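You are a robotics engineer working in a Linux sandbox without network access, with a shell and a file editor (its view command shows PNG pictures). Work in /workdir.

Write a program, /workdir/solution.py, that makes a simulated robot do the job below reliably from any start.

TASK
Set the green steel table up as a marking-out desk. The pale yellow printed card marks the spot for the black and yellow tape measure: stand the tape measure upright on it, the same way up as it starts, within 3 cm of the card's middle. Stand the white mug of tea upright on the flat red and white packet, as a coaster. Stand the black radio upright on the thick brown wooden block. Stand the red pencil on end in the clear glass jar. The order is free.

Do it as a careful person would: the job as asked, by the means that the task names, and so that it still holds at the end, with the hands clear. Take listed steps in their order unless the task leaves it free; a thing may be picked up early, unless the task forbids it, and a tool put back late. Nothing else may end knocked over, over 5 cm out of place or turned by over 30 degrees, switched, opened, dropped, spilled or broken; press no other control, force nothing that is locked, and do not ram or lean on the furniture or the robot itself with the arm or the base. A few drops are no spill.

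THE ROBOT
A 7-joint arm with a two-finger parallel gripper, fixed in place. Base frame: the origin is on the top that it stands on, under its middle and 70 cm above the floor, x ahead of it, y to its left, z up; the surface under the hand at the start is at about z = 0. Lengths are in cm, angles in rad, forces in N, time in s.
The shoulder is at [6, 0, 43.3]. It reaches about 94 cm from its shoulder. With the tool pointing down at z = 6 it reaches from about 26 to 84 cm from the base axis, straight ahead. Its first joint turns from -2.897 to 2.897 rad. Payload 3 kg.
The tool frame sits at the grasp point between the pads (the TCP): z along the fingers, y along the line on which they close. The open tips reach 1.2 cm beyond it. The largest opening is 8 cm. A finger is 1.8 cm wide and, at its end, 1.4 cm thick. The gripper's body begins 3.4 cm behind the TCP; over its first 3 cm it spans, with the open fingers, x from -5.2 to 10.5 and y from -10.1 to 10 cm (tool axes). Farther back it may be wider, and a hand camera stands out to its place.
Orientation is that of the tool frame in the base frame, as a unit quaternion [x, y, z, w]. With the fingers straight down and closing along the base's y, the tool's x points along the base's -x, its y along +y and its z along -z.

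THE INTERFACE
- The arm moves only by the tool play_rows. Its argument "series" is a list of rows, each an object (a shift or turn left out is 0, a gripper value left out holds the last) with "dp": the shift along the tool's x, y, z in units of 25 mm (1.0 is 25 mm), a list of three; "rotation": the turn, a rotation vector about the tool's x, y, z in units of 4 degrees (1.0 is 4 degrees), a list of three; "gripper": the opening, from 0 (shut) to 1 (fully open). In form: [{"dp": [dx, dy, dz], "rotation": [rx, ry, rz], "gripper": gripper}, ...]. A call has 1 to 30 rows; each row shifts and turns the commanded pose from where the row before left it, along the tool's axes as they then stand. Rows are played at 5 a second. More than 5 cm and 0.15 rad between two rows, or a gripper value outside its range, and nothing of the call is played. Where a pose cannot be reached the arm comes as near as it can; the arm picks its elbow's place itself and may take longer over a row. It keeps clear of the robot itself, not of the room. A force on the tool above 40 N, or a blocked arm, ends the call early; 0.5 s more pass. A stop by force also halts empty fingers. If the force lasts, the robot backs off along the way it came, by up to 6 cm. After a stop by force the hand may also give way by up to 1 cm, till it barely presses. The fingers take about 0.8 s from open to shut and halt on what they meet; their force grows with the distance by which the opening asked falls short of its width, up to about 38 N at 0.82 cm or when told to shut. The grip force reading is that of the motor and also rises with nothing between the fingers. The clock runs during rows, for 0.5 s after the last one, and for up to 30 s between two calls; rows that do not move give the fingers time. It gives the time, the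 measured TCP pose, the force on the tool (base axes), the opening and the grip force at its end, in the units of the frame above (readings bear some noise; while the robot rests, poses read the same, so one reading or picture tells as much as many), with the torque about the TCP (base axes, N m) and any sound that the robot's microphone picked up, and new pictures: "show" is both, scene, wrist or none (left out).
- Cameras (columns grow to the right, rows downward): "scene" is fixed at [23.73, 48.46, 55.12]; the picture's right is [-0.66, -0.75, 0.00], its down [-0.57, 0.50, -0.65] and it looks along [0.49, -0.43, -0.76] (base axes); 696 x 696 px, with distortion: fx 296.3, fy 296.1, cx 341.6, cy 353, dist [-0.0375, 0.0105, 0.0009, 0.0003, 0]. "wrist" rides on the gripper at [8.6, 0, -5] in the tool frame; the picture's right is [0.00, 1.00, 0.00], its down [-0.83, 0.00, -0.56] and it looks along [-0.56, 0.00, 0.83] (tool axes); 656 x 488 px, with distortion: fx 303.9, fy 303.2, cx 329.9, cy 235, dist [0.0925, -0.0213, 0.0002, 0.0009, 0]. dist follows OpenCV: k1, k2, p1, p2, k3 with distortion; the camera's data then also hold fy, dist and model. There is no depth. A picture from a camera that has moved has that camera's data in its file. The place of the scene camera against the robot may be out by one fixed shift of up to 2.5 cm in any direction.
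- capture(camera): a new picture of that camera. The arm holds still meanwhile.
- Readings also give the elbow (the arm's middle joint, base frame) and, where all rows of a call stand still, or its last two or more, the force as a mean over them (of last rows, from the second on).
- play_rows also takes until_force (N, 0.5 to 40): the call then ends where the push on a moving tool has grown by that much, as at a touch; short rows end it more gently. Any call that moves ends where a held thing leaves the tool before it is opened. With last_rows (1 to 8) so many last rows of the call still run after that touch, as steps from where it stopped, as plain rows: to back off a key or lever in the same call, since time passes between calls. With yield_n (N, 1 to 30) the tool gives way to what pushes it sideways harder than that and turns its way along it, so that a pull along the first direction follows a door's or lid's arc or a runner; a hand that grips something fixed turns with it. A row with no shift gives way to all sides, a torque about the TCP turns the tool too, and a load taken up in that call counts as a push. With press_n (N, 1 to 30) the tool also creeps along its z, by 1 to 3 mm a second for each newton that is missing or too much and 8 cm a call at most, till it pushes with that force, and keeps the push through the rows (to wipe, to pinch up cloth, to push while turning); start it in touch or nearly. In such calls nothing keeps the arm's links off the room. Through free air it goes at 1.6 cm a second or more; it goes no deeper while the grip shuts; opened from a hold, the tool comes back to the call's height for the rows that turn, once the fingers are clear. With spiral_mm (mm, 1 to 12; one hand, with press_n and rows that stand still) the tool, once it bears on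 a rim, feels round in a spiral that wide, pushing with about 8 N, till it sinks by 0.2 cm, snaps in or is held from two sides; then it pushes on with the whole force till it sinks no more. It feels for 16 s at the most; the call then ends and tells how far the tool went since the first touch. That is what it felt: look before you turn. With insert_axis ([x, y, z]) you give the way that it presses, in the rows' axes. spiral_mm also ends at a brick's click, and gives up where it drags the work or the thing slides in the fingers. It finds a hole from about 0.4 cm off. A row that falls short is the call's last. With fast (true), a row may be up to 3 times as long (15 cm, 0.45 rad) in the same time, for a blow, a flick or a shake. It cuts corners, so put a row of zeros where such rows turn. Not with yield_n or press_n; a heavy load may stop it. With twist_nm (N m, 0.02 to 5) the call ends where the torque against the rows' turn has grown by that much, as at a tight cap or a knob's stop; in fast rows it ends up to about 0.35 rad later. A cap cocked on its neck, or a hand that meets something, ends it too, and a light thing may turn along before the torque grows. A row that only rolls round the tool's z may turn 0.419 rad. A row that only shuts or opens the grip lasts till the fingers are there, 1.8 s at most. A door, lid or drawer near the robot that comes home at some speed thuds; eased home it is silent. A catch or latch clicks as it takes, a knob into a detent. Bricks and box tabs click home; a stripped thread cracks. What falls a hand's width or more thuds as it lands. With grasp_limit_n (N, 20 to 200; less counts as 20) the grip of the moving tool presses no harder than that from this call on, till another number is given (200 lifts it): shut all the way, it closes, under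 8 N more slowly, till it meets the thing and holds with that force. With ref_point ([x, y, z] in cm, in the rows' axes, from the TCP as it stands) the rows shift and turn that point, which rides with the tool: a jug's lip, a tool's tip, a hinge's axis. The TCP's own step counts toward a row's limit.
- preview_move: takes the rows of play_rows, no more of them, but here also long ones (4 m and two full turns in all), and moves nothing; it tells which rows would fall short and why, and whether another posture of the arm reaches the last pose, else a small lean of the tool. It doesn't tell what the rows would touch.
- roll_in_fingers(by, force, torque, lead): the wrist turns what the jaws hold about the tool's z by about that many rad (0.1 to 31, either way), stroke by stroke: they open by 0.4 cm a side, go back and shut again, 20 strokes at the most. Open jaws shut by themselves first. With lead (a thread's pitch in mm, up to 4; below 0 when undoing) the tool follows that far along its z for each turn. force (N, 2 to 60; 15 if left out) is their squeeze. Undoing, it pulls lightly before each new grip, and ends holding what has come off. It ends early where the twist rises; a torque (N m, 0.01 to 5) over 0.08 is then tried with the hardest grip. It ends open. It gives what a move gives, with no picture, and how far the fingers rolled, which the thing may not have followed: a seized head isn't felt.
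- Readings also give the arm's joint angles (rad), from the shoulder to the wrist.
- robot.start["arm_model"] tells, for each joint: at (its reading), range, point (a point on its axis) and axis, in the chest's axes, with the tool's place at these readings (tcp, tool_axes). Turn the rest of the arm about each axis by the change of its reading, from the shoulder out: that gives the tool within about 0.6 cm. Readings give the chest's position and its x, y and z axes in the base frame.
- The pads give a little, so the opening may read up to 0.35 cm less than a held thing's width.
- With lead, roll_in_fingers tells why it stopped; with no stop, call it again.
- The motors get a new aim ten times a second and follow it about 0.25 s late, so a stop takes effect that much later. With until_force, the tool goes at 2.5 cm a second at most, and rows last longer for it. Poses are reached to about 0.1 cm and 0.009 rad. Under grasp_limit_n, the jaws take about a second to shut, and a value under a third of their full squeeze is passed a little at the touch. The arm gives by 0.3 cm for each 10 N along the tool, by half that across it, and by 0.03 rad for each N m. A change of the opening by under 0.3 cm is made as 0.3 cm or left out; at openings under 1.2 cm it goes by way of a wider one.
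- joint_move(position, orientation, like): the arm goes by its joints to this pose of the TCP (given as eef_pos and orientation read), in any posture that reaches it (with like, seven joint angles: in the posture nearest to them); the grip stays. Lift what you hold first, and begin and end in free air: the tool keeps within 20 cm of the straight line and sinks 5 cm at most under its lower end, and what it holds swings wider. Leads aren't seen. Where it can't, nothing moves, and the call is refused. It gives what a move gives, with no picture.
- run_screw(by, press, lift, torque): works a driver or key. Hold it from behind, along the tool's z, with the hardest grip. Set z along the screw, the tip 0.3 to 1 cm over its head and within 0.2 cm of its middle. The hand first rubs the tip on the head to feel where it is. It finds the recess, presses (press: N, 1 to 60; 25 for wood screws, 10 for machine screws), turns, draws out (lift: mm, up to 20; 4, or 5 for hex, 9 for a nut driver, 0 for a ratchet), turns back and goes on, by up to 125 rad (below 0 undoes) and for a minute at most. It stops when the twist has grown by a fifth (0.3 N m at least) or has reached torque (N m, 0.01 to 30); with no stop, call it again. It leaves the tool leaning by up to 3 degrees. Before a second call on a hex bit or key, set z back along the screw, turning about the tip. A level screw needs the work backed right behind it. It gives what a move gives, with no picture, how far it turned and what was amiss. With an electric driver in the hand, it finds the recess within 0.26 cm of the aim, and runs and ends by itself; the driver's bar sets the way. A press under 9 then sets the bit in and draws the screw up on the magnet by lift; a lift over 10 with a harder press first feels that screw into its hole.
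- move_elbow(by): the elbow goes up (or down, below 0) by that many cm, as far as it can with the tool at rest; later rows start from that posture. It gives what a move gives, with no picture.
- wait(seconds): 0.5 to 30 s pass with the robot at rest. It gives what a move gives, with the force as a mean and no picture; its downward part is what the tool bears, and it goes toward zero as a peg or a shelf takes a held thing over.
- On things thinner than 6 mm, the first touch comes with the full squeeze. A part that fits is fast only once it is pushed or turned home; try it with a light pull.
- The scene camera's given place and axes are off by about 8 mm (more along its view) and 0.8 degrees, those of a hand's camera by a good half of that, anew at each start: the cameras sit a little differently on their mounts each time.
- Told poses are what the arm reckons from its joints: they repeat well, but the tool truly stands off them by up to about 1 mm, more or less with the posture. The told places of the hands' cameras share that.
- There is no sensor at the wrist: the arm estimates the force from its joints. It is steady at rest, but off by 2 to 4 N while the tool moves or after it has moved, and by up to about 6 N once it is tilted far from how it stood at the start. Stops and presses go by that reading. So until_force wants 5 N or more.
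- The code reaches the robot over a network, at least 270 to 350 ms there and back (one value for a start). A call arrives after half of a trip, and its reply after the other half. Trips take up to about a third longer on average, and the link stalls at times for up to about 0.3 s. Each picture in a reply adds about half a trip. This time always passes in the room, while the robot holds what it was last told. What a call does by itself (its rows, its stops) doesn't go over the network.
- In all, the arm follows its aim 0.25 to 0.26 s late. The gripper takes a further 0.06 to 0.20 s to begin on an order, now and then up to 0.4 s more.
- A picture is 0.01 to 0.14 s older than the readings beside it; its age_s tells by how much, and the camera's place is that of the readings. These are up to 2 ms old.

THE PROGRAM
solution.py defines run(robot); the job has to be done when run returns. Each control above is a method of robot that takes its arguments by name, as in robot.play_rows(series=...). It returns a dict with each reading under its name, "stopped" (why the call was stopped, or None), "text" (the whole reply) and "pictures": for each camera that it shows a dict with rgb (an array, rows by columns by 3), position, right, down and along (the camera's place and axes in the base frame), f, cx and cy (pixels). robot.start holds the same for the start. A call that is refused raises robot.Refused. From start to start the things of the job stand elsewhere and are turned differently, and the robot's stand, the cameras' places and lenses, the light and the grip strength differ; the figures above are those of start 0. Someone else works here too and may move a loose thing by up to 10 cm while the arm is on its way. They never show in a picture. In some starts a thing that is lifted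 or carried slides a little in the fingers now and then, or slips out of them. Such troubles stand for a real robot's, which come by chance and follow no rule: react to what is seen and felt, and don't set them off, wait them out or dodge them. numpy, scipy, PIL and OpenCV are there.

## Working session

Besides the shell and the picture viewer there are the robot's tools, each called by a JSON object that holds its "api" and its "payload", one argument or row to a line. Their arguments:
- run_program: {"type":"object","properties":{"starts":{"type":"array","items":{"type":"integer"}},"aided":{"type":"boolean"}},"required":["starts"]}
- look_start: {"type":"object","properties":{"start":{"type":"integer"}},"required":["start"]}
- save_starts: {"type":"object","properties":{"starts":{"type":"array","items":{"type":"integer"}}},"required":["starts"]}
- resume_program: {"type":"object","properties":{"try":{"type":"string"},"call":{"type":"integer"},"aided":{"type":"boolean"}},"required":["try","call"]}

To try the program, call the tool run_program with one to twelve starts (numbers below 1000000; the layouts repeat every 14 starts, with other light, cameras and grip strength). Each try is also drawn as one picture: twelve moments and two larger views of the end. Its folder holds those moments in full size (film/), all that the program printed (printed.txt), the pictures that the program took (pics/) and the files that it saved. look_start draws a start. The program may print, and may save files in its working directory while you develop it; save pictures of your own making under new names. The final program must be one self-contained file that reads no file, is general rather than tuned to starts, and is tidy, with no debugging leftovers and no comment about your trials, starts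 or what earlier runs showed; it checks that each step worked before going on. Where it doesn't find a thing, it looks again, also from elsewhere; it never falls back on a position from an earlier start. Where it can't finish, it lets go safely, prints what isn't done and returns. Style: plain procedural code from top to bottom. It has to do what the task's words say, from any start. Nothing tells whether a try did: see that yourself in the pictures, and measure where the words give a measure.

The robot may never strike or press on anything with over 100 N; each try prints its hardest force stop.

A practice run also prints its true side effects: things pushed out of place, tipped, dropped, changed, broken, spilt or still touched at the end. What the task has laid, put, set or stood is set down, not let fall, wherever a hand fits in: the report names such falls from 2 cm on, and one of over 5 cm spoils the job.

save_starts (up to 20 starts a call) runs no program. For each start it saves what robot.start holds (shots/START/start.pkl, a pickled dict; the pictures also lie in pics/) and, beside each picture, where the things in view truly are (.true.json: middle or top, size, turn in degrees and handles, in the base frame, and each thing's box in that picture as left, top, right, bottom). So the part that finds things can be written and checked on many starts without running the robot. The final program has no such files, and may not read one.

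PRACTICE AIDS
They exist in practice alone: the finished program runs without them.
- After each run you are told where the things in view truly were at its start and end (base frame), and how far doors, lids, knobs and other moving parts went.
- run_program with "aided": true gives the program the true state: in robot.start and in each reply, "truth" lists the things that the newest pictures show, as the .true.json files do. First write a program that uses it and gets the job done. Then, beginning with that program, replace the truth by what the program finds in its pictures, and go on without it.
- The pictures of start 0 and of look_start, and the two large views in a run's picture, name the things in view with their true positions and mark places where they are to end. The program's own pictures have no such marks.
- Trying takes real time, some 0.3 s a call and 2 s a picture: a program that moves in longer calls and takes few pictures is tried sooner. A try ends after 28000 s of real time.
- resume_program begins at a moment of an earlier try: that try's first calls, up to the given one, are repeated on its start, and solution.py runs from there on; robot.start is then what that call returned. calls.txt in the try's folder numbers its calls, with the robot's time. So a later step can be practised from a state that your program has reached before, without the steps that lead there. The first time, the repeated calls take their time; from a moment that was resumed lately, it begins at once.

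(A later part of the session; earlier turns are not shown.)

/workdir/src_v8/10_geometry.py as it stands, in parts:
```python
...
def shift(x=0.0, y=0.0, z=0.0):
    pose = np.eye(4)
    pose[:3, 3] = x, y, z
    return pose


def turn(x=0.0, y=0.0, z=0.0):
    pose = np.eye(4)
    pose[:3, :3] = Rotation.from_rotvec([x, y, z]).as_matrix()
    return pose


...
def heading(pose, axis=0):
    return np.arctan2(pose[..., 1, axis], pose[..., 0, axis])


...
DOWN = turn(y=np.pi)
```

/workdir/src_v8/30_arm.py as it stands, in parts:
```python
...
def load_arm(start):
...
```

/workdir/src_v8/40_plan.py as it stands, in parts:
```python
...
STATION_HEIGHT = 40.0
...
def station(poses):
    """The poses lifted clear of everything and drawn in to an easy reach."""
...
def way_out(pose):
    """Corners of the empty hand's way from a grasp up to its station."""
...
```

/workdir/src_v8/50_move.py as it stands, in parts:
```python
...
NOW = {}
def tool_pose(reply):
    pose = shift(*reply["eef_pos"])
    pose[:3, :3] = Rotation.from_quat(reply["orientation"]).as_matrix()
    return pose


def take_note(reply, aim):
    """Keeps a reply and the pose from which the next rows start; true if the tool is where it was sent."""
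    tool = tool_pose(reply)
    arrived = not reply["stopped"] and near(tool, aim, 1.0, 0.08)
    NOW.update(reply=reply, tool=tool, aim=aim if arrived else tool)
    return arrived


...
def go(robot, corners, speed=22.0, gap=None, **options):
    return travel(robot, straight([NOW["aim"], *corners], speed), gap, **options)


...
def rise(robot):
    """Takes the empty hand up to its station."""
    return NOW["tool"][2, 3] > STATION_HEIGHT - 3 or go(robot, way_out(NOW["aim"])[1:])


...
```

```bash
cd /workdir; python rep.py 040 | cut -c1-900; cat runs/040_start*/printed.txt | head
```

```text
260 : pencil->jar c3.8 {LOCATE pencil False} dz0.11 OK | mug->packet c2.5 dz0.12 OK | radio->block c1.6 dz-0.29 OK | tape->card c0.5 SLID dz-0.09 FAIL | tape->card c0.5 SLID dz-0.09 FAIL | tape->card c0.5 dz-0.03 OK |
261 : pencil->jar c3.4 dz-0.18 OK | mug->packet c4.4 dz0.15 OK | radio->block c1.8 dz-0.25 OK | tape->card c0.4 dz0.06 OK |
262 : radio->block c1.2 dz-0.24 OK | pencil->jar c5.2 dz-0.25 OK | mug->packet c2.6 dz0.23 OK | tape->card c0.7 dz-0.01 OK |
263 : pencil->jar c5.3 dz-0.13 OK | radio->block c3.8 dz-0.25 OK | mug->packet c2.8 dz0.22 OK | tape->card c0.5 dz0.01 OK |
264 : pencil->jar c3.3 dz-0.19 OK | radio->block c7.2 SLID dz-5.98 FAIL | mug->packet c2.0 dz0.12 OK | radio->block c0.7 dz-0.29 OK | tape->card c0.5 dz-0.04 OK |
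265 : pencil->jar c3.9 nopick FAIL | pencil->jar c6.8 [#28 play_ 4  t117 [73.24, -38.17, 2.99] F [0.4, 1.5, 1.6] gap 0.0 stopped in row 4: the held thing left the tool] NOCARRY dz-7.40 LOST pencil LOST pencil FAIL | pencil->jar c6.8 [#43 play_ 20  t185 [62.59, -26.46, 9.44] F [-1.1, 1.1, -0.2] gap 0.0 stopped in row 18: the held thing left the tool] NOCARRY dz-0.95 LOST pencil LOST pencil [#44 play_ 17  t188 [65.74, -30.26, 23.61] F [0.7, 1.5, -0.3] gap 0.0 out of reach, approached as far as the arm can: row 10 (row 10: the arm is stretched; short by 2.2 cm and 0.0 rad)] [#45 play_ 11  t190 [65.68, -30.25, 23.96] F [2.0, 0.1, 1.4] gap 0.0 out of reach, approached as far as the arm can: row 1 (row 1: the arm is stretched; short by 0.7 cm and 0.0 rad)] [#46 play_ 10  t191 [65.65, -30.42, 24.39] F [0.8, 1.0, 1.3] gap 0.0 out of reach, approached as far as the arm can: row 1 (row 1: the arm 
266 : pencil->jar c3.5 dz-0.06 OK | mug->packet c1.8 dz0.18 OK | radio->block c3.2 dz-0.16 OK | tape->card c0.8 SLID dz-0.09 FAIL | tape->card c0.7 dz-0.03 OK |
267 : pencil->jar c4.5 {LOCATE pencil False} dz0.64 OK | tape->card c0.5 dz-0.01 OK | mug->packet c2.0 dz0.13 OK | radio->block c2.0 dz-0.24 OK |
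268 : pencil->jar c4.6 dz-0.10 OK | mug->packet c3.1 dz0.14 OK | radio->block c1.8 dz-0.27 OK | tape->card c5.2 dz-0.01 OK |
269 : pencil->jar c3.6 {LOCATE pencil False} dz0.00 OK | tape->card c0.9 dz-0.03 OK | mug->packet c1.8 dz0.20 OK | radio->block c4.6 dz-0.38 OK |
270 : pencil->jar c3.7 [#26 play_ 17  t84 [44.4, -15.98, 16.38] F [1.3, 0.7, 1.6] gap 0.0 stopped in row 7: the held thing left the tool heard: thud] NOCARRY dz5.91 LOST pencil LOST pencil FAIL | pencil->jar c5.3 dz-0.11 OK | PLAN NONE of 0 mug->None c6.6 dz-0.04 FAIL | mug->packet c7.5 dz0.39 OK | radio->block c1.6 dz-0.25 OK | tape->card c0.5 SLID dz-0.09 FAIL | tape->card c0.5 dz0.03 OK |
271 : pencil->jar c3.5 nopick FAIL | pencil->jar c3.4 NOCARRY dz10.61 ANEW jar len2 dz0.07 OK | radio->block c6.3 dz0.07 OK | tape->card c0.6 dz-0.01 OK | mug->packet c3.6 dz0.14 OK |
```

```bash
cd /workdir; sed -n 20,125p runs/040_start265/dev.txt | cut -c1-230
```

```text
  LOCATE jar True (47.4 -20.7 0.0 y0)
   #12 joint 0  t53 [67.97, -22.53, 39.96] F [0.0, 1.8, 2.3] gap 8.0 q [-0.3, 0.5, -0.0, 1.5, -0.2, 1.4, -0.8]
PLAN pencil->jar c3.9 g[4.7 0.  1.6] ax[-0.26  0.   -0.97] lift11 place(47.7 -21.8 10.6 y-75)
   #14 play_ 15  t57 [74.27, -26.6, 10.51] F [-0.8, 0.6, 1.6] gap 2.85 q [-0.3, 1.2, -0.0, 1.1, -0.2, 1.1, -0.8]
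   #15 play_ 1 both t58 [74.28, -26.59, 10.55] F [-0.1, 0.6, 1.6] gap 2.85 q [-0.3, 1.2, -0.0, 1.1, -0.2, 1.1, -0.8]
  track pencil sure q1.00 s2.00 (69.4 -29.8 0.0 y34)
   #16 play_ 8  t62 [73.69, -26.97, 5.69] F [0.5, 0.0, 2.3] gap 2.85 q [-0.3, 1.2, -0.0, 1.0, -0.2, 1.0, -0.8]
   #17 play_ 1 both t63 [73.7, -26.96, 5.72] F [0.5, 0.0, 2.3] gap 2.85 q [-0.3, 1.2, -0.0, 1.0, -0.2, 1.0, -0.8]
  LOCATE pencil True (77.1 -36.0 0.0 y30)
  track pencil sure q0.00 s1.72 (77.1 -36.0 0.0 y30)
PICK pencil False
JOB pencil try 1 in_place False cpu 60
   #18 play_ 19  t98 [67.94, -22.47, 39.94] F [2.4, 0.5, 4.2] gap 2.85 q [-0.3, 0.5, -0.0, 1.5, -0.2, 1.4, -0.8]
   #19 joint 0  t99 [62.95, -33.38, 39.95] F [0.3, 0.4, 2.7] gap 2.85 q [-0.5, 0.3, -0.0, 1.7, 0.1, 1.1, -1.1]
PLAN pencil->jar c6.8 g[-4.5  0.   1.4] ax[ 0.09 -0.   -1.  ] lift11 place(46.7 -21.5 10.4 y45)
   #21 play_ 15  t103 [72.89, -38.49, 10.46] F [0.3, -0.4, 3.0] gap 2.85 q [-0.5, 1.2, -0.0, 1.1, 0.1, 0.9, -1.1]
   #22 play_ 1 both t104 [72.88, -38.48, 10.47] F [0.2, -0.4, 3.0] gap 2.85 q [-0.5, 1.2, -0.0, 1.1, 0.1, 0.9, -1.1]
  track pencil sure q1.00 s1.00 (77.1 -35.9 0.0 y30)
   #23 play_ 8  t108 [73.07, -38.26, 5.63] F [-0.1, -0.8, 2.0] gap 2.85 q [-0.5, 1.3, 0.0, 1.0, 0.1, 0.8, -1.1]
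   #24 play_ 1 both t109 [73.07, -38.27, 5.64] F [-0.1, -0.7, 2.0] gap 2.85 q [-0.5, 1.3, 0.0, 1.0, 0.1, 0.8, -1.1]
  track pencil sure q1.00 s1.00 (77.1 -35.9 0.0 y30)
   #25 play_ 7  t112 [73.26, -38.2, 1.48] F [-0.3, 1.0, 2.1] gap 2.85 q [-0.5, 1.4, 0.0, 0.8, 0.1, 0.9, -1.1]
   #26 play_ 1 both t113 [73.26, -38.19, 1.47] F [-0.4, 1.1, 1.9] gap 2.85 q [-0.5, 1.4, 0.0, 0.8, 0.1, 0.9, -1.1]
  track pencil sure q1.00 s1.00 (77.2 -35.9 0.0 y31)
   #27 play_ 3  t116 [73.26, -38.18, 1.46] F [-0.4, 1.0, 1.9] gap 1.22 q [-0.5, 1.4, 0.0, 0.8, 0.1, 0.9, -1.1]
PICK pencil True
   #28 play_ 4  t117 [73.24, -38.17, 2.99] F [0.4, 1.5, 1.6] gap 0.0 q [-0.5, 1.4, 0.0, 0.9, 0.1, 0.9, -1.1] stopped in row 4: the held thing left the tool
CARRY pencil->jar False dz -7.40
LOST pencil
LOST pencil
   #29 play_ 20  t122 [63.01, -33.29, 39.95] F [0.2, -1.1, 1.4] gap 0.0 q [-0.5, 0.3, -0.0, 1.7, 0.1, 1.1, -1.1]
   #30 joint 0  t124 [63.91, -31.64, 39.99] F [0.3, 0.9, 1.7] gap 0.0 q [-0.5, 0.3, 0.0, 1.8, -0.2, 1.0, -2.0]
   #31 play_ 1 both t125 [63.9, -31.64, 39.97] F [0.2, 0.9, 1.7] gap 0.0 q [-0.5, 0.3, 0.0, 1.8, -0.2, 1.0, -2.0]
  track pencil sure q1.00 s1.95 (77.0 -36.0 0.0 y31)
JOB pencil try 2 in_place False cpu 111
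   #32 joint 0  t158 [62.84, -33.47, 39.95] F [1.2, -0.6, 0.9] gap 0.0 q [-0.5, 0.3, -0.0, 1.7, 0.1, 1.1, -1.1]
PLAN pencil->jar c6.8 g[-4.5  0.   1.4] ax[ 0.09 -0.   -1.  ] lift11 place(46.7 -21.5 10.4 y45)
   #34 play_ 15  t162 [72.77, -38.52, 10.5] F [0.0, -1.0, 2.5] gap 2.91 q [-0.5, 1.2, 0.0, 1.1, 0.1, 0.9, -1.1]
   #35 play_ 1 both t163 [72.78, -38.5, 10.43] F [0.2, 0.3, 2.7] gap 2.91 q [-0.5, 1.2, 0.0, 1.1, 0.1, 0.9, -1.1]
  track pencil sure q1.00 s1.00 (77.0 -36.0 0.0 y31)
   #36 play_ 8  t167 [73.02, -38.36, 5.63] F [-0.5, 0.5, 2.6] gap 2.91 q [-0.5, 1.3, 0.0, 1.0, 0.1, 0.8, -1.1]
   #37 play_ 1 both t168 [73.02, -38.37, 5.64] F [-0.4, 0.5, 2.4] gap 2.91 q [-0.5, 1.3, 0.0, 1.0, 0.1, 0.8, -1.1]
  track pencil sure q1.00 s1.00 (77.1 -35.9 0.0 y31)
   #38 play_ 7  t171 [73.25, -38.16, 1.5] F [0.5, 1.4, 3.1] gap 2.91 q [-0.5, 1.4, 0.0, 0.8, 0.1, 0.9, -1.1]
   #39 play_ 1 both t172 [73.25, -38.17, 1.52] F [0.5, 1.4, 3.1] gap 2.91 q [-0.5, 1.4, 0.0, 0.8, 0.1, 0.9, -1.1]
  track pencil sure q1.00 s1.00 (77.1 -35.9 0.0 y31)
   #40 play_ 3  t175 [73.25, -38.17, 1.52] F [0.4, 1.6, 2.9] gap 1.18 q [-0.5, 1.4, 0.0, 0.8, 0.1, 0.9, -1.1]
PICK pencil True
   #41 play_ 4  t176 [73.27, -38.2, 2.94] F [-0.5, 0.6, 2.3] gap 1.18 q [-0.5, 1.4, 0.0, 0.9, 0.1, 0.9, -1.1]
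   #42 play_ 20  t181 [68.26, -31.52, 6.69] F [0.5, 1.4, 0.3] gap 1.18 q [-0.3, 1.2, -0.2, 1.1, 0.1, 1.2, -0.3]
   #43 play_ 20  t185 [62.59, -26.46, 9.44] F [-1.1, 1.1, -0.2] gap 0.0 q [-0.4, 1.2, -0.2, 1.1, 0.4, 1.6, 0.2] stopped in row 18: the held thing left the tool
CARRY pencil->jar False dz -0.95
LOST pencil
LOST pencil
   #44 play_ 17  t188 [65.74, -30.26, 23.61] F [0.7, 1.5, -0.3] gap 0.0 q [-0.5, 1.3, -0.1, 0.4, 0.3, 2.0, 0.3] out of reach, approached as far as the arm can: row 10 (row 10: the arm is stretched; short by 2.2 cm and 0.0 rad)
   #45 play_ 11  t190 [65.68, -30.25, 23.96] F [2.0, 0.1, 1.4] gap 0.0 q [-0.5, 1.3, -0.1, 0.4, 0.3, 2.1, 0.4] out of reach, approached as far as the arm can: row 1 (row 1: the arm is stretched; short by 0.7 cm and 0.0 rad)
   #46 play_ 10  t191 [65.65, -30.42, 24.39] F [0.8, 1.0, 1.3] gap 0.0 q [-0.5, 1.3, -0.1, 0.4, 0.3, 2.0, 0.4] out of reach, approached as far as the arm can: row 1 (row 1: the arm is stretched; short by 0.6 cm and 0.0 rad)
   #47 play_ 10  t192 [65.65, -30.46, 24.83] F [0.4, -0.2, -0.1] gap 0.0 q [-0.5, 1.3, -0.1, 0.4, 0.3, 2.1, 0.4] out of reach, approached as far as the arm can: row 1 (row 1: the arm is stretched; short by 0.7 cm and 0.0 rad)
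   #48 play_ 10  t193 [65.6, -30.54, 25.23] F [0.4, 0.9, 1.1] gap 0.0 q [-0.5, 1.3, -0.1, 0.4, 0.3, 2.1, 0.4] out of reach, approached as far as the arm can: row 1 (row 1: the arm is stretched; short by 0.7 cm and 0.0 rad)
   #49 play_ 10  t194 [65.61, -30.52, 25.51] F [0.7, 0.5, -0.1] gap 0.0 q [-0.5, 1.3, -0.1, 0.4, 0.3, 2.1, 0.4] out of reach, approached as far as the arm can: row 1 (row 1: the arm is stretched; short by 0.8 cm and 0.0 rad)
   #50 play_ 10  t195 [65.55, -30.67, 25.82] F [0.4, 1.5, 0.7] gap 0.0 q [-0.5, 1.3, -0.0, 0.5, 0.2, 2.0, 0.4] out of reach, approached as far as the arm can: row 1 (row 1: the arm is stretched; short by 0.7 cm and 0.0 rad)
   #51 play_ 10  t196 [65.58, -30.65, 26.1] F [1.2, 0.3, 1.2] gap 0.0 q [-0.5, 1.3, -0.0, 0.5, 0.2, 2.0, 0.4] out of reach, approached as far as the arm can: row 1 (row 1: the arm is stretched; short by 0.8 cm and 0.0 rad)
   #52 play_ 10  t197 [65.56, -30.64, 26.5] F [-0.2, -0.7, -0.7] gap 0.0 q [-0.5, 1.2, -0.0, 0.5, 0.2, 2.0, 0.4] out of reach, approached as far as the arm can: row 1 (row 1: the arm is stretched; short by 0.7 cm and 0.0 rad)
   #53 play_ 10  t198 [65.47, -30.66, 26.64] F [1.5, 0.2, 0.1] gap 0.0 q [-0.6, 1.2, 0.1, 0.5, 0.2, 2.0, 0.4] out of reach, approached as far as the arm can: row 1 (row 1: the arm is stretched; short by 0.8 cm and 0.0 rad)
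   #54 play_ 10  t200 [65.49, -30.64, 27.08] F [1.2, 1.1, -1.3] gap 0.0 q [-0.6, 1.2, 0.2, 0.5, 0.1, 2.0, 0.4] out of reach, approached as far as the arm can: row 1 (row 1: the arm is stretched; short by 0.7 cm and 0.0 rad)
   #55 play_ 10  t200 [65.54, -30.72, 27.44] F [0.2, 1.5, 0.1] gap 0.0 q [-0.6, 1.2, 0.2, 0.5, 0.1, 2.0, 0.4] out of reach, approached as far as the arm can: row 1 (row 1: the arm is stretched; short by 0.7 cm and 0.0 rad)
   #56 play_ 9  t202 [65.45, -30.79, 27.64] F [1.3, 0.4, 0.6] gap 0.0 q [-0.6, 1.2, 0.2, 0.5, 0.1, 2.1, 0.4] out of reach, approached as far as the arm can: row 1 (row 1: the arm is stretched; short by 0.8 cm and 0.0 rad)
   #57 play_ 9  t203 [65.42, -30.75, 27.89] F [0.9, 0.0, 0.3] gap 0.0 q [-0.6, 1.2, 0.2, 0.5, 0.1, 2.1, 0.4] out of reach, approached as far as the arm can: row 1 (row 1: the arm is stretched; short by 0.8 cm and 0.0 rad)
   #58 play_ 9  t204 [65.43, -30.76, 28.11] F [-0.1, -0.3, 1.7] gap 0.0 q [-0.6, 1.2, 0.2, 0.5, 0.1, 2.1, 0.4] out of reach, approached as far as the arm can: row 1 (row 1: the arm is stretched; short by 0.8 cm and 0.0 rad)
   #59 play_ 9  t205 [65.33, -30.83, 28.3] F [0.1, -1.3, -0.1] gap 0.0 q [-0.6, 1.2, 0.2, 0.5, 0.1, 2.1, 0.4] out of reach, approached as far as the arm can: row 1 (row 1: the arm is stretched; short by 0.8 cm and 0.0 rad)
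   #60 play_ 9  t206 [65.35, -30.83, 28.54] F [-0.1, 1.2, 0.6] gap 0.0 q [-0.6, 1.2, 0.2, 0.5, 0.1, 2.1, 0.4] out of reach, approached as far as the arm can: row 1 (row 1: the arm is stretched; short by 0.8 cm and 0.0 rad)
   #61 play_ 9  t207 [65.33, -30.85, 28.81] F [0.6, 0.5, 1.4] gap 0.0 q [-0.6, 1.2, 0.2, 0.5, 0.1, 2.1, 0.4] out of reach, approached as far as the arm can: row 1 (row 1: the arm is stretched; short by 0.8 cm and 0.0 rad)
   #62 play_ 9  t208 [65.25, -30.96, 29.07] F [0.1, 1.6, 0.8] gap 0.0 q [-0.6, 1.2, 0.2, 0.5, 0.1, 2.1, 0.4] out of reach, approached as far as the arm can: row 1 (row 1: the arm is stretched; short by 0.8 cm and 0.0 rad)
   #63 play_ 9  t209 [65.22, -30.92, 29.27] F [-0.4, -0.7, 1.4] gap 0.0 q [-0.6, 1.2, 0.2, 0.5, 0.1, 2.1, 0.4] out of reach, approached as far as the arm can: row 1 (row 1: the arm is stretched; short by 0.8 cm and 0.0 rad)
   #64 play_ 9  t210 [65.21, -30.88, 29.51] F [0.7, 1.5, 1.2] gap 0.0 q [-0.6, 1.2, 0.2, 0.5, 0.1, 2.1, 0.4] out of reach, approached as far as the arm can: row 1 (row 1: the arm is stretched; short by 0.8 cm and 0.0 rad)
JOB pencil try 3 in_place False cpu 166
   #65 play_ 9  t241 [65.18, -30.96, 29.9] F [-0.4, 0.4, 1.2] gap 0.0 q [-0.6, 1.2, 0.2, 0.5, 0.1, 2.1, 0.4] out of reach, approached as far as the arm can: row 1 (row 1: the arm is stretched; short by 0.7 cm and 0.0 rad)
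   #66 play_ 9  t242 [65.18, -30.95, 30.08] F [-2.1, 0.7, 1.2] gap 0.0 q [-0.6, 1.2, 0.2, 0.5, 0.1, 2.1, 0.4] out of reach, approached as far as the arm can: row 1 (row 1: the arm is stretched; short by 0.8 cm and 0.0 rad)
   #67 play_ 9  t243 [65.12, -30.99, 30.38] F [0.1, 1.1, 1.7] gap 0.0 q [-0.6, 1.2, 0.2, 0.5, 0.1, 2.1, 0.4] out of reach, approached as far as the arm can: row 1 (row 1: the arm is stretched; short by 0.7 cm and 0.0 rad)
   #68 play_ 9  t244 [65.1, -30.96, 30.61] F [0.2, -0.6, 0.5] gap 0.0 q [-0.6, 1.2, 0.2, 0.5, 0.1, 2.1, 0.4] out of reach, approached as far as the arm can: row 1 (row 1: the arm is stretched; short by 0.8 cm and 0.0 rad)
   #69 play_ 9  t246 [65.05, -30.99, 30.89] F [0.5, 0.7, 1.5] gap 0.0 q [-0.6, 1.2, 0.2, 0.5, 0.1, 2.1, 0.4] out of reach, approached as far as the arm can: row 1 (row 1: the arm is stretched; short by 0.8 cm and 0.0 rad)
   #70 play_ 9  t247 [64.98, -31.0, 31.2] F [1.4, 0.8, 0.2] gap 0.0 q [-0.6, 1.2, 0.2, 0.5, 0.1, 2.1, 0.4] out of reach, approached as far as the arm can: row 1 (row 1: the arm is stretched; short by 0.7 cm and 0.0 rad)
   #71 play_ 9  t248 [64.94, -31.02, 31.46] F [-1.0, 1.4, -0.9] gap 0.0 q [-0.6, 1.2, 0.2, 0.5, 0.1, 2.1, 0.4] out of reach, approached as far as the arm can: row 1 (row 1: the arm is stretched; short by 0.8 cm and 0.0 rad)
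   #72 play_ 9  t249 [64.92, -30.99, 31.67] F [-1.0, 1.9, 0.3] gap 0.0 q [-0.6, 1.2, 0.2, 0.5, 0.1, 2.1, 0.4] out of reach, approached as far as the arm can: row 1 (row 1: the arm is stretched; short by 0.8 cm and 0.0 rad)
   #73 play_ 9  t250 [64.89, -31.08, 32.05] F [-0.6, 1.6, -0.9] gap 0.0 q [-0.6, 1.2, 0.2, 0.5, 0.0, 2.1, 0.4] out of reach, approached as far as the arm can: row 1 (row 1: the arm is stretched; short by 0.7 cm and 0.0 rad)
   #74 play_ 9  t251 [64.84, -31.1, 32.23] F [1.4, 1.0, -0.1] gap 0.0 q [-0.6, 1.2, 0.2, 0.5, 0.0, 2.1, 0.4] out of reach, approached as far as the arm can: row 1 (row 1: the arm is stretched; short by 0.9 cm and 0.0 rad)
   #75 play_ 9  t252 [64.82, -31.07, 32.54] F [1.4, 1.4, 0.6] gap 0.0 q [-0.6, 1.2, 0.2, 0.5, 0.0, 2.1, 0.4] out of reach, approached as far as the arm can: row 1 (row 1: the arm is stretched; short by 0.8 cm and 0.0 rad)
   #76 play_ 9  t253 [64.8, -31.08, 32.71] F [-0.3, 0.4, 1.2] gap 0.0 q [-0.6, 1.2, 0.2, 0.5, 0.0, 2.1, 0.4] out of reach, approached as far as the arm can: row 1 (row 1: the arm is stretched; short by 0.8 cm and 0.0 rad)
   #77 play_ 9  t254 [64.68, -31.13, 32.92] F [-1.6, -0.9, 1.2] gap 0.0 q [-0.6, 1.2, 0.2, 0.5, 0.0, 2.1, 0.4] out of reach, approached as far as the arm can: row 1 (row 1: the arm is stretched; short by 0.8 cm and 0.0 rad)
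   #78 play_ 9  t256 [64.69, -31.13, 33.15] F [-0.8, -1.2, -0.2] gap 0.0 q [-0.6, 1.2, 0.2, 0.5, 0.0, 2.1, 0.4] out of reach, approached as far as the arm can: row 1 (row 1: the arm is stretched; short by 0.8 cm and 0.0 rad)
   #79 play_ 9  t257 [64.66, -31.14, 33.42] F [1.4, 3.0, 0.3] gap 0.0 q [-0.6, 1.1, 0.2, 0.5, 0.0, 2.1, 0.4] out of reach, approached as far as the arm can: row 1 (row 1: the arm is stretched; short by 0.8 cm and 0.0 rad)
   #80 play_ 9  t258 [64.66, -31.12, 33.59] F [-0.4, 2.4, 0.9] gap 0.0 q [-0.6, 1.1, 0.2, 0.5, 0.0, 2.1, 0.4] out of reach, approached as far as the arm can: row 1 (row 1: the arm is stretched; short by 0.8 cm and 0.0 rad)
   #81 play_ 9  t259 [64.61, -31.15, 33.85] F [-0.2, 2.2, 0.8] gap 0.0 q [-0.6, 1.1, 0.3, 0.5, 0.0, 2.1, 0.4] out of reach, approached as far as the arm can: row 1 (row 1: the arm is stretched; short by 0.8 cm and 0.0 rad)
   #82 play_ 9  t260 [64.57, -31.24, 34.11] F [-0.3, 2.2, 0.1] gap 0.0 q [-0.6, 1.1, 0.3, 0.5, 0.0, 2.1, 0.4] out of reach, approached as far as the arm can: row 1 (row 1: the arm is stretched; short by 0.8 cm and 0.0 rad)
   #83 play_ 9  t261 [64.51, -31.2, 34.28] F [0.3, 1.3, 1.2] gap 0.0 q [-0.6, 1.1, 0.3, 0.5, 0.0, 2.1, 0.4] out of reach, approached as far as the arm can: row 1 (row 1: the arm is stretched; short by 0.9 cm and 0.0 rad)
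   #84 play_ 9  t262 [64.43, -31.23, 34.54] F [0.2, 0.8, 0.5] gap 0.0 q [-0.6, 1.1, 0.3, 0.5, 0.0, 2.1, 0.4] out of reach, approached as far as the arm can: row 1 (row 1: the arm is stretched; short by 0.9 cm and 0.0 rad)
   #85 play_ 9  t264 [64.4, -31.22, 34.84] F [-0.9, 0.3, -0.4] gap 0.0 q [-0.6, 1.1, 0.3, 0.5, 0.0, 2.1, 0.4] out of reach, approached as far as the arm can: row 1 (row 1: the arm is stretched; short by 0.7 cm and 0.0 rad)
JOB pencil try 4 in_place False cpu 217
   #86 play_ 9  t295 [64.44, -31.24, 34.97] F [0.0, 0.8, 0.6] gap 0.0 q [-0.6, 1.1, 0.3, 0.5, 0.0, 2.1, 0.4] out of reach, approached as far as the arm can: row 1 (row 1: the arm is stretched; short by 0.9 cm and 0.0 rad)
   #87 play_ 9  t296 [64.41, -31.25, 35.23] F [0.6, 2.4, 0.7] gap 0.0 q [-0.6, 1.1, 0.3, 0.5, 0.0, 2.1, 0.4] out of reach, approached as far as the arm can: row 1 (row 1: the arm is stretched; short by 0.8 cm and 0.0 rad)
   #88 play_ 9  t297 [64.4, -31.27, 35.31] F [-0.3, 1.7, -0.1] gap 0.0 q [-0.6, 1.1, 0.3, 0.5, 0.0, 2.1, 0.4] out of reach, approached as far as the arm can: row 1 (row 1: the arm is stretched; short by 1.0 cm and 0.0 rad)
   #89 play_ 9  t298 [64.37, -31.26, 35.4] F [1.1, -0.1, -0.4] gap 0.0 q [-0.6, 1.1, 0.3, 0.5, 0.0, 2.1, 0.4] out of reach, approached as far as the arm can: row 1 (row 1: the arm is stretched; short by 1.0 cm and 0.0 rad)
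   #90 play_ 9  t300 [64.32, -31.24, 35.71] F [-0.3, 0.8, 0.0] gap 0.0 q [-0.6, 1.1, 0.3, 0.5, 0.0, 2.1, 0.4] out of reach, approached as far as the arm can: row 1 (row 1: the arm is stretched; short by 0.9 cm and 0.0 rad)
   #91 play_ 9  t301 [64.32, -31.25, 35.79] F [0.1, 1.2, -0.5] gap 0.0 q [-0.6, 1.1, 0.3, 0.5, 0.0, 2.2, 0.4] out of reach, approached as far as the arm can: row 1 (row 1: the arm is stretched; short by 0.9 cm and 0.0 rad)
   #92 play_ 9  t302 [64.22, -31.25, 35.99] F [0.5, 1.5, -1.5] gap 0.0 q [-0.6, 1.1, 0.3, 0.5, 0.0, 2.2, 0.4] out of reach, approached as far as the arm can: row 1 (row 1: the arm is stretched; short by 1.0 cm and 0.0 rad)
   #93 play_ 10  t303 [64.24, -31.21, 36.2] F [1.8, 1.1, -2.1] gap 0.0 q [-0.6, 1.1, 0.3, 0.5, 0.0, 2.2, 0.4] out of reach, approached as far as the arm can: row 1 (row 1: the arm is stretched; short by 0.8 cm and 0.0 rad)
```

```bash
cd /workdir; cat src/40_plan.py
```

```text
# ---------------------------------------------------------------------------
# Choosing grasps, places and the ways between them
# ---------------------------------------------------------------------------

TARGET = {"mug": "packet", "tape": "card", "pencil": "jar", "radio": "block"}
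TOP = {"block": 6.0, "packet": 2.5, "card": 0.1, "jar": 0.4}
OPENING = {"radio": 3.6, "mug": 3.2, "tape": 6.2, "pencil": 2.9}
HOVER = 9.0
STATION_HEIGHT = 40.0
LEAST_ROOM = 0.5

# Things are carried low, so that a slip does little harm; each has a cost per cm of way and cm of further height.
LOW = 1.5
HEADROOM = 2.3
FALL_COST = {"mug": 0.03, "tape": 0.03, "pencil": 0.004, "radio": 0.002}
SHARES = np.linspace(0, 1, 17)


def degrees(first, last, step):
    return np.radians(np.arange(first, last + 1, step))


def tip_depth(tilt):
    """How far the fingertips reach below the TCP when the tool tilts about the line on which they close."""
    return 1.2 * np.cos(tilt) + 0.9 * abs(np.sin(tilt))


def grasp_choices(name):
    """Tool poses in the thing's frame, each with a cost."""
    choices = []
    if name == "tape":
        # Fingers that come a little askew turn it straight as they shut.
        for flip, skew, pitch in product((0, np.pi), degrees(-24, 24, 8), degrees(-55, 55, 5)):
            grasp = shift(z=3.2) @ turn(z=flip + skew) @ DOWN @ turn(y=pitch) @ shift(z=-1.3)
            choices.append((grasp, abs(pitch) + 10 * abs(skew)))
    elif name == "radio":
        # Where there is room the fingers shut under the bar, which then hangs on them; else they pinch it.
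        for along, flip, pitch, roll in product((0, -1.5, 1.5), (0, np.pi), degrees(-5, 10, 5), degrees(-15, 15, 5)):
            depth = 2.6 - tip_depth(pitch) - 2.4 * abs(roll)
            grasp = shift(along, 0, 18.4) @ turn(z=flip) @ turn(x=roll) @ shift(z=-depth) @ DOWN @ turn(y=pitch)
            choices.append((grasp, abs(along) + 3 * abs(pitch) + 14 * abs(roll)))
        for flip, pitch, roll in product((0, np.pi), degrees(-10, 20, 5), degrees(-30, 30, 10)):
            grasp = shift(z=18.4) @ turn(z=flip) @ turn(x=roll) @ DOWN @ turn(y=pitch) @ shift(z=0.3 - abs(pitch))
            choices.append((grasp, 16 + 2 * abs(pitch) + 5 * abs(roll)))
    elif name == "mug":
        for spot, flip, pitch in product(degrees(45, 315, 15), (0, np.pi), degrees(-40, 40, 10)):
            grasp = turn(z=spot) @ shift(3.75, 0, 9.5) @ turn(z=np.pi / 2 + flip) @ DOWN
            depth = 2.3 - 2.1 * abs(pitch)
            choices.append((grasp @ shift(-0.3 * pitch, 0, depth) @ turn(y=pitch), 4 * abs(pitch)))
    elif name == "pencil":
        for end, flip, lean in product((0, np.pi), (0, np.pi), degrees(0, 35, 5)):
            spot = turn(z=end) @ shift(4.4 + np.sin(lean), 0, tip_depth(lean) + 0.17)
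            choices.append((spot @ turn(y=lean) @ turn(z=flip) @ DOWN, end / 2 + 3 * abs(lean - 0.3)))
    return choices


def slide_choices(name):
    """Holds by which a thing can be slid out of a tight spot: the mug's handle, or shut fingertips on the pencil."""
    choices = []
    if name == "mug":
        for flip, lean, back in product((0, np.pi), degrees(30, 80, 5), (0, 0.4, 0.8)):
            grasp = shift(7.2, 0, 6.2) @ turn(y=lean) @ shift(z=back) @ turn(z=flip) @ DOWN
            choices.append((grasp, abs(lean - 0.9) + 2 * back ** 2))
    elif name == "pencil":
        for along, yaw, lean in product((-5.1, -2.5, 0, 2.5, 5.1), degrees(0, 340, 20), degrees(-44, 44, 11)):
            edge = 1.2 * np.sin(lean) - 0.9 * np.sign(lean) * np.cos(lean)
            grasp = shift(along) @ turn(z=yaw) @ shift(edge, 0, 0.6 + tip_depth(lean)) @ turn(y=lean) @ DOWN
            choices.append((grasp, abs(lean) + 0.1 * abs(along)))
    return choices


def goal_choices(name, target_pose, grasp):
    """Poses in which the thing may end on its target, each with a cost."""
    base = target_pose @ shift(z=TOP[TARGET[name]])
    if name == "radio":
        return [(base @ shift(x, y) @ turn(z=flip + yaw), abs(x) + abs(y) + 12 * abs(yaw))
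                for x, y, flip, yaw in product((0, -1.5, 1.5), (0, -1.5, 1.5), (0, np.pi), degrees(-7, 7, 7))
                if not (y and yaw)]
    upright = np.eye(4)
    if name == "pencil":
        upright = shift(z=5.5) @ turn(y=-np.sign(grasp[0, 3]) * np.pi / 2) @ shift(z=-0.4)
    return [(base @ turn(z=yaw) @ upright, 0.0) for yaw in degrees(0, 345, 15)]


def raised(poses, by):
    poses = poses.copy()
    poses[..., 2, 3] += by
    return poses


def backed_off(poses, by):
    """The poses drawn back, half upward and half along the fingers."""
    way = np.array([0, 0, 1.0]) - poses[..., :3, 2]
    poses = poses.copy()
    poses[..., :3, 3] += by * way / np.linalg.norm(way, axis=-1, keepdims=True)
    return poses


def station(poses):
    """The poses lifted clear of everything and drawn in to an easy reach."""
    scale = np.clip(radius(poses), 42, 66) / radius(poses)
    poses = poses.copy()
    poses[..., :2, 3] = ARM["shoulder"][:2] + (poses[..., :2, 3] - ARM["shoulder"][:2]) * scale[..., None]
    poses[..., 2, 3] = STATION_HEIGHT
    return poses


def way_out(pose):
    """Corners of the empty hand's way from a grasp up to its station."""
    corners = [pose, backed_off(pose, 4.2)]
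    for height in (pose[2, 3] + HOVER, 27.0):
        step = max(0.0, height - corners[-1][2, 3])
        corner = backed_off(corners[-1], step)
        inward = 0.4 * step * np.clip((radius(corner) - 70) / 8, 0, 1) * (corner[2, 3] > 18)
        corner[:2, 3] -= inward * (corner[:2, 3] - ARM["shoulder"][:2]) / radius(corner)
        corners.append(corner)
    return corners + [station(corners[-1])]


def line(a, b, shares):
    spin = rotation_between(a, b)
    poses = np.tile(a, (len(shares), 1, 1))
    poses[:, :3, :3] = a[:3, :3] @ Rotation.from_rotvec(np.outer(shares, spin)).as_matrix()
    poses[:, :3, 3] += np.outer(shares, b[:3, 3] - a[:3, 3])
    return poses


def sample(corners, count=3):
    return np.vstack([line(a, b, np.arange(1, count + 1) / count) for a, b in zip(corners, corners[1:])])


def swing(plan, shares, height):
    """Tool poses along a plan's way round the robot, with the held thing's underside at that height."""
    a, b = plan["start"], plan["place"]
    yaw = plan["yaw"] + wrap(heading(b, 1) - heading(a, 1) - plan["yaw"])
    poses = line(a, turn(z=-yaw) @ b, shares)
    poses[:, :3, :3] = Rotation.from_rotvec(np.outer(shares, (0, 0, yaw))).as_matrix() @ poses[:, :3, :3]
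    angle = azimuth(a) + shares * (azimuth(b) - azimuth(a))
    reach = radius(a) + shares * (radius(b) - radius(a))
    poses[:, :2, 3] = ARM["shoulder"][:2] + reach[:, None] * np.stack([np.cos(angle), np.sin(angle)], 1)
    poses[:, :2, 3] += np.outer(np.sin(np.pi * shares), plan["bow"])
    return raised(poses, height - apply(poses @ np.linalg.inv(plan["grasp"]), SURFACE[plan["name"]])[..., 2].min(1))


def bow_round(plan, things):
    """Bends a plan's way round what lies on the table; notes its length and its number of steps over bare table."""
    name, options = plan["name"], []
    way = (plan["place"] - plan["start"])[:2, 3]
    aside = way[::-1] * (1, -1) / max(np.linalg.norm(way), 12.0)
    poses = swing(dict(plan, bow=np.zeros(2)), SHARES, 0.0)
    shadow = apply(poses @ np.linalg.inv(plan["grasp"]), feet(name)) * (1, 1, 0)
    for size in (0, -4, 4, -8, 8, -13, 13, -19, 19):
        bend = np.outer(np.sin(np.pi * SHARES), (*size * aside, 0))
        room = room_distance(shadow + bend[:, None], things, (name,)).min(1)
        places = poses[:, :3, 3] + bend
        reach = np.linalg.norm(places[:, :2] - ARM["shoulder"][:2], axis=1)
        if size == 0 or (reach.max() <= max(reach[0], reach[-1], 76) and reach.min() >= min(reach[0], reach[-1], 34)
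                         and all(on_table(place, 6) for place in places[3:-3])):
            clear = np.append(room[1:] > np.clip(room[0] - 0.1, 0.3, 1.5), False).argmin()
            lengths = np.linalg.norm(np.diff(places[:, :2], axis=0), axis=1)
            options.append((lengths[clear:].sum() + 0.35 * abs(size), size, clear, lengths.sum()))
    _, size, clear, length = min(options)
    plan.update(bow=size * aside, clear=clear, length=length)


def rate(poses, things, name, grasps=None, target=None):
    """Joint angles for the poses and their costs, infinite where out of reach or too tight."""
    joints, reached = inverse(poses)
    cost = np.full(len(poses), np.inf)
    if reached.any():
        held = None if grasps is None else grasps[reached]
        room = clearance(poses[reached], joints[reached], things, name, held, target)
        tightness = np.where(room > LEAST_ROOM, 0.8 * np.maximum(2.2 - room, 0) ** 2, np.inf)
        cost[reached] = strain(joints[reached]) + tightness
    return joints, cost


def follow(paths, joints, things, name, grasps=None, target=None):
    """The room at each pose of the paths (minus infinity where the arm cannot follow), and the joint angles there."""
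    rooms, postures = [], []
    for poses in np.swapaxes(paths, 0, 1):
        before = joints
        joints, reached = inverse(poses, joints, 14)
        reached &= np.abs(joints - before).max(1) < 1.0
        rooms.append(np.where(reached, clearance(poses, joints, things, name, grasps, target), -np.inf))
        postures.append(joints)
    return np.stack(rooms, 1), np.stack(postures, 1)


def plan_picks(name, things, choices, batch=16):
    """Yields the grasps that the hand can come down to, in batches, the best first."""
    if choices:
        grasps, costs = (np.array(column) for column in zip(*choices))
        starts = things[name] @ grasps
        joints, cost = rate(starts, things, name)
        order = [i for i in np.argsort(cost + costs) if np.isfinite(cost[i])]
        for best in (order[k:k + batch] for k in range(0, len(order), batch)):
            rooms, _ = follow(np.array([sample(way_out(starts[i]), 2) for i in best]), joints[best], things, name)
            yield [dict(name=name, grasp=grasps[i], start=starts[i], joints=joints[i], cost=cost[i] + costs[i])
                   for i, room in zip(best, rooms.min(1)) if room > LEAST_ROOM]


def plan_places(picks, things, target, spots, most):
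    """The easiest pairs of a pick and a place, on the target or at one of the spots."""
    name = picks[0]["name"]
    plans = [dict(pick, goal=goal, target=target, cost=pick["cost"] + cost) for pick in picks
             for goal, cost in (goal_choices(name, things[target], pick["grasp"]) if target else spots)]
    places = np.array([plan["goal"] @ plan["grasp"] for plan in plans])
    joints, costs = rate(places, things, name, np.array([plan["grasp"] for plan in plans]), target)
    for plan, place, there, cost in zip(plans, places, joints, costs):
        twist = there[6] - plan["joints"][6]
        plan.update(place=place, cost=plan["cost"] + cost + 0.7 * abs(twist),
                    yaw=azimuth(place) - azimuth(plan["start"]) - twist)
    return sorted((plan for plan in plans if np.isfinite(plan["cost"])), key=lambda plan: plan["cost"])[:most]


def plan_carry(picks, things, target, spots=(), slide=False, most=40):
    """Ways from the picks to their places, the best first: low as far as the table is clear, then stepping up."""
    plans = plan_places(picks, things, target, spots, most) if picks else []
    if not plans:
        return []
    name, good = plans[0]["name"], []
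    others = {key: pose for key, pose in things.items() if key != name}
    low = 0.0 if slide else LOW + level_under(name, things[name], things)
    for plan in plans:
        bow_round(plan, things)
    joints, held = (np.array([plan[key] for plan in plans]) for key in ("joints", "grasp"))
    rooms, joints = follow(np.array([swing(plan, SHARES, low) for plan in plans]), joints, things, name, held)
    for plan, room, postures in zip(plans, rooms, joints):
        wanted = LEAST_ROOM if slide else min(room[0] - 0.1, 1.3)
        clear = min(plan["clear"], np.append(room[1:] > wanted, False).argmin()) * (room[0] > LEAST_ROOM)
        plan.update(low=low, step=SHARES[clear], halt=postures[clear] if clear else plan["joints"])
    if slide:
        return [dict(plan, lift=0.0) for plan in plans if plan["step"] == 1]
    lowest = max(low, HEADROOM + (8.7 if target == "jar" else TOP[target])) if target else low
    for lift in lowest + np.array([0, 2.4, 5, 8, 12, 17, 23]):
        costs = [plan["cost"] + (lift - LOW) * FALL_COST[name] * (6 + plan["length"] * (1 - plan["step"]))
                 for plan in plans]
        if not plans or good and good[0]["cost"] < min(costs):
            break
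        across = np.array([swing(plan, np.linspace(plan["step"], 1, 13), lift) for plan in plans])
        up = [sample([swing(plan, np.array([plan["step"]]), low)[0] if plan["step"] else plan["start"], way[0]])
              for plan, way in zip(plans, across)]
        down = [sample([way[-1], plan["place"]]) for plan, way in zip(plans, across)]
        out = [sample(way_out(plan["place"]), 2) for plan in plans]
        joints, held = (np.array([plan[key] for plan in plans]) for key in ("halt", "grasp"))
        clear = np.ones(len(plans), bool)
        for paths, setting, margin in ((up, (things, name, held, target), 0.0), (across, (things, name, held), 0.8),
                                       (down, (things, name, held, target), 0.0), (out, (others, name), 0.0)):
            rooms, postures = follow(np.array(paths), joints, *setting)
            clear, joints = clear & (rooms.min(1) > LEAST_ROOM + margin), postures[:, -1]
        good += [dict(plan, lift=lift, cost=cost) for plan, cost, ok in zip(plans, costs, clear) if ok]
        good.sort(key=lambda plan: plan["cost"])
        plans = [plan for plan, ok in zip(plans, clear) if not ok]
    return good


def plan_job(name, things):
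    """Ways to pick the thing up and set it on its target, the best first."""
    plans = []
    for picks in plan_picks(name, things, grasp_choices(name)):
        if plans and picks and plans[0]["cost"] < picks[0]["cost"] + 3.5:
            break
        plans = sorted(plans + plan_carry(picks, things, TARGET[name]), key=lambda plan: plan["cost"])
    return plans


def free_spots(name, things, yaws, most=24):
    """Clear, well reached poses on the table near the thing, each with a cost."""
    here, choices = grounded(things[name]), []
    places = [shift(*step) @ here for step in lattice(*[np.arange(-28, 29, 4)] * 2, (0,))]
    places = [place for place in places if on_table(place[:3, 3], 16 if name == "radio" else 8)]
    for yaw in yaws if places else ():
        spots = np.array(places) @ turn(z=yaw)
        room = room_distance(apply(spots, feet(name)), things, (name,)).min(1)
        cost = (0.16 * np.linalg.norm(spots[:, :2, 3] - here[:2, 3], axis=1) + 0.3 * np.maximum(8 - room, 0)
                + 0.3 * np.maximum(np.abs(radius(spots) - 58) - 18, 0) + 0.3 * abs(yaw))
        choices += [(spots[i], cost[i]) for i in np.argsort(cost) if room[i] > 1.5][:most // len(yaws) + 4]
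    return choices


def plan_detour(name, things):
    """A way to carry or slide a thing to a spot from which its job can be done."""
    for slide in (False, True):
        choices, yaws = (slide_choices(name), (0.0,)) if slide else (grasp_choices(name), degrees(-90, 90, 45))
        picks = next(filter(None, plan_picks(name, things, choices, 8)), [])
        spots, tried = free_spots(name, things, yaws), []
        for plan in plan_carry(picks, things, None, spots, slide, 80) if spots else ():
            if len(tried) < 10 and not any(near(plan["goal"], goal, 5, 0.5) for goal in tried):
                tried.append(plan["goal"])
                if plan_job(name, {**things, name: plan["goal"]}):
                    return [plan]
    return []


def plan_order(todo, things, known):
    """The cost of the easiest order of the jobs, the pencil early, and that order; known keeps what is worked out."""
    if todo and todo not in known:
        options = []
        for name in todo:
            plans = plan_job(name, things)
            goal = plans[0]["goal"] if plans else goal_choices(name, things[TARGET[name]], shift(1))[0][0]
            cost, rest = plan_order(tuple(other for other in todo if other != name), {**things, name: goal}, known)
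            waiting = 0.8 * ("pencil" in rest)
            options.append((cost + waiting + (plans[0]["cost"] if plans else 40), [name, *rest]))
        known[todo] = min(options)
    return known.get(todo, (0.0, []))
```

```bash
cd /workdir; python - <<'E'
p='src/50_move.py'; s=open(p).read()
old='''    """Takes the empty hand up to its station."""
    return NOW["tool"][2, 3] > STATION_HEIGHT - 3 or go(robot, way_out(NOW["aim"])[1:])
'''
new='''    """Takes the empty hand up to its station, turning its fingers straight down if it cannot get there tilted."""
    if NOW["tool"][2, 3] > STATION_HEIGHT - 3 or go(robot, way_out(NOW["aim"])[1:]):
        return True
    upright = shift(*NOW["aim"][:3, 3]) @ turn(z=heading(NOW["aim"], 1) - np.pi / 2) @ DOWN
    return go(robot, way_out(upright)[2:], 10, until_force=20)
'''
assert old in s; open(p,'w').write(s.replace(old,new))
E
cat src/10_geometry.py; cat src/x_hang.py; cat build.sh mk.sh; sed -n 40,48p runs/040_start265/calls.txt | cut -c1-150
cat > src/x_rise.py <<'E'
def _run(robot):
    load_arm(robot.start); take_note(robot.start, tool_pose(robot.start))
    print('rise', rise(robot), NOW['tool'].round(2), NOW['reply']['joint angles'])
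E
cd src; ../build.sh $(ls [0-8]*.py) dev_log.py x_rise.py
```

```text
# ---------------------------------------------------------------------------
# Poses are 4 x 4 matrices; lengths are in cm and angles in rad.
# ---------------------------------------------------------------------------

def shift(x=0.0, y=0.0, z=0.0):
    pose = np.eye(4)
    pose[:3, 3] = x, y, z
    return pose


def turn(x=0.0, y=0.0, z=0.0):
    pose = np.eye(4)
    pose[:3, :3] = Rotation.from_rotvec([x, y, z]).as_matrix()
    return pose


def apply(pose, points):
    return np.asarray(points, float) @ np.swapaxes(pose[..., :3, :3], -1, -2) + pose[..., None, :3, 3]


def wrap(angle):
    return (angle + np.pi) % (2 * np.pi) - np.pi


def rotation_between(a, b):
    """The rotation vector from pose a to pose b, in a's axes."""
    return Rotation.from_matrix(np.swapaxes(a[..., :3, :3], -1, -2) @ b[..., :3, :3]).as_rotvec()


def near(a, b, distance, angle):
    return np.linalg.norm(a[:3, 3] - b[:3, 3]) < distance and np.linalg.norm(rotation_between(a, b)) < angle


def heading(pose, axis=0):
    return np.arctan2(pose[..., 1, axis], pose[..., 0, axis])


def grounded(pose):
    """The pose of a thing set level on the table under where it is."""
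    return shift(*pose[:2, 3]) @ turn(z=heading(pose, 1) - np.pi / 2)


def lattice(xs, ys, zs):
    return np.stack(np.meshgrid(xs, ys, zs, indexing="ij"), -1).reshape(-1, 3).astype(float)


def ring(size, z, count=24):
    angle = np.arange(count) * 2 * np.pi / count
    return np.stack([size * np.cos(angle), size * np.sin(angle), np.full(count, float(z))], 1)


DOWN = turn(y=np.pi)
def _run(robot):
    load_arm(robot.start) if 'arm_model' in robot.start else None
    take_note(robot.start, tool_pose(robot.start)); NOW['unladen']=0.2
    real=burden; state={'skip':True}
    _set=set_gap
    def fake(): return -2.0 if state['skip'] else real()
    def sg(r,g):
        x=_set(r,g); state['skip']=False; return x
    globals()['burden']=fake; globals()['set_gap']=sg
    print('let go',let_go(robot,'radio'))
    go(robot,[raised(NOW['aim'],5)],6)

#!/bin/bash
# usage: build.sh parts...
cd /workdir/src; python3 - "$@" <<'P'
import sys
open('/workdir/solution.py','w').write('\n\n'.join(open(f).read() for f in sys.argv[1:]))
P
#!/bin/bash
cd /workdir/src; P=$(ls [0-8]*.py); [ "$1" = final ] || P="$P dev_log.py"; ../build.sh $P; python3 -m pyflakes ../solution.py 2>/dev/null; python3 -c "import ast;ast.parse(open('../solution.py').read())"; wc -l ../solution.py
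40 174.6 s play_rows
41 176.3 s play_rows
42 181.1 s play_rows
43 185.4 s play_rows
44 188.5 s play_rows
45 189.7 s play_rows
46 190.8 s play_rows
47 191.9 s play_rows
48 193.1 s play_rows
```

{"api": "resume_program", "payload": {
  "try": "040_start265",
  "call": 43
}}

```text
start 265: the program ran to its end; ended at 197 s after 2 calls; force stops 0; side effects: none; picture: runs/041_start265/film.png
truly, at the start (base frame, cm): tape measure middle [41.8, -64.8, 3.3], turned 0.0 degrees; job card middle [43.3, -54.8, 0.0], turned -62.0 degrees; mug middle [62.9, -62.5, 4.8], turned 155.0 degrees; disc packet middle [64.0, -43.1, 1.3], turned 23.0 degrees; radio middle [35.3, -6.3, 9.6], turned -4.0 degrees; timber offcut middle [71.7, 4.8, 3.0], turned 170.0 degrees; carpenter pencil middle [69.4, -29.8, 0.4], turned 34.0 degrees; brush jar top [47.4, -20.6, 0.4], turned 114.0 degrees; radio tuning knob middle [44.8, -12.1, 5.6], turned to 0.0 degrees (shut 0.0, open 270.0); radio volume knob middle [40.1, -11.8, 5.6], turned to 0.0 degrees (shut 0.0, open 270.0); brush jar middle [47.4, -20.6, 4.5], turned 114.0 degrees
truly, at the end (base frame, cm): tape measure middle [41.8, -64.8, 3.3], turned 0.0 degrees; job card middle [43.3, -54.8, 0.0], turned -62.0 degrees; mug middle [62.9, -62.5, 4.8], turned 155.0 degrees; disc packet middle [64.0, -43.1, 1.3], turned 23.0 degrees; radio middle [35.3, -6.3, 9.6], turned -4.0 degrees; timber offcut middle [71.7, 4.8, 3.0], turned 170.0 degrees; carpenter pencil middle [64.0, -27.8, 0.4], turned -46.0 degrees; brush jar middle [47.4, -20.6, 4.5], turned 114.0 degrees; radio tuning knob middle [44.8, -12.1, 5.6], turned to 0.0 degrees (shut 0.0, open 270.0)
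truly, parts that move: radio tuning knob turns from 0 (shut) to 270 (open) degrees: 0 at the start, 0 to 0 on the way, 0 at the end; radio volume knob turns from 0 (shut) to 270 (open) degrees: 0 at the start, 0 to 0 on the way, 0 at the end
rise True [[-6.400e-01  7.700e-01 -0.000e+00  6.496e+01]
 [ 7.700e-01  6.400e-01  1.000e-02 -2.978e+01]
 [ 1.000e-02  0.000e+00 -1.000e+00  4.007e+01]
 [ 0.000e+00  0.000e+00  0.000e+00  1.000e+00]] [-0.271, 0.379, -0.232, 1.644, 0.099, 1.134, 0.344]
```

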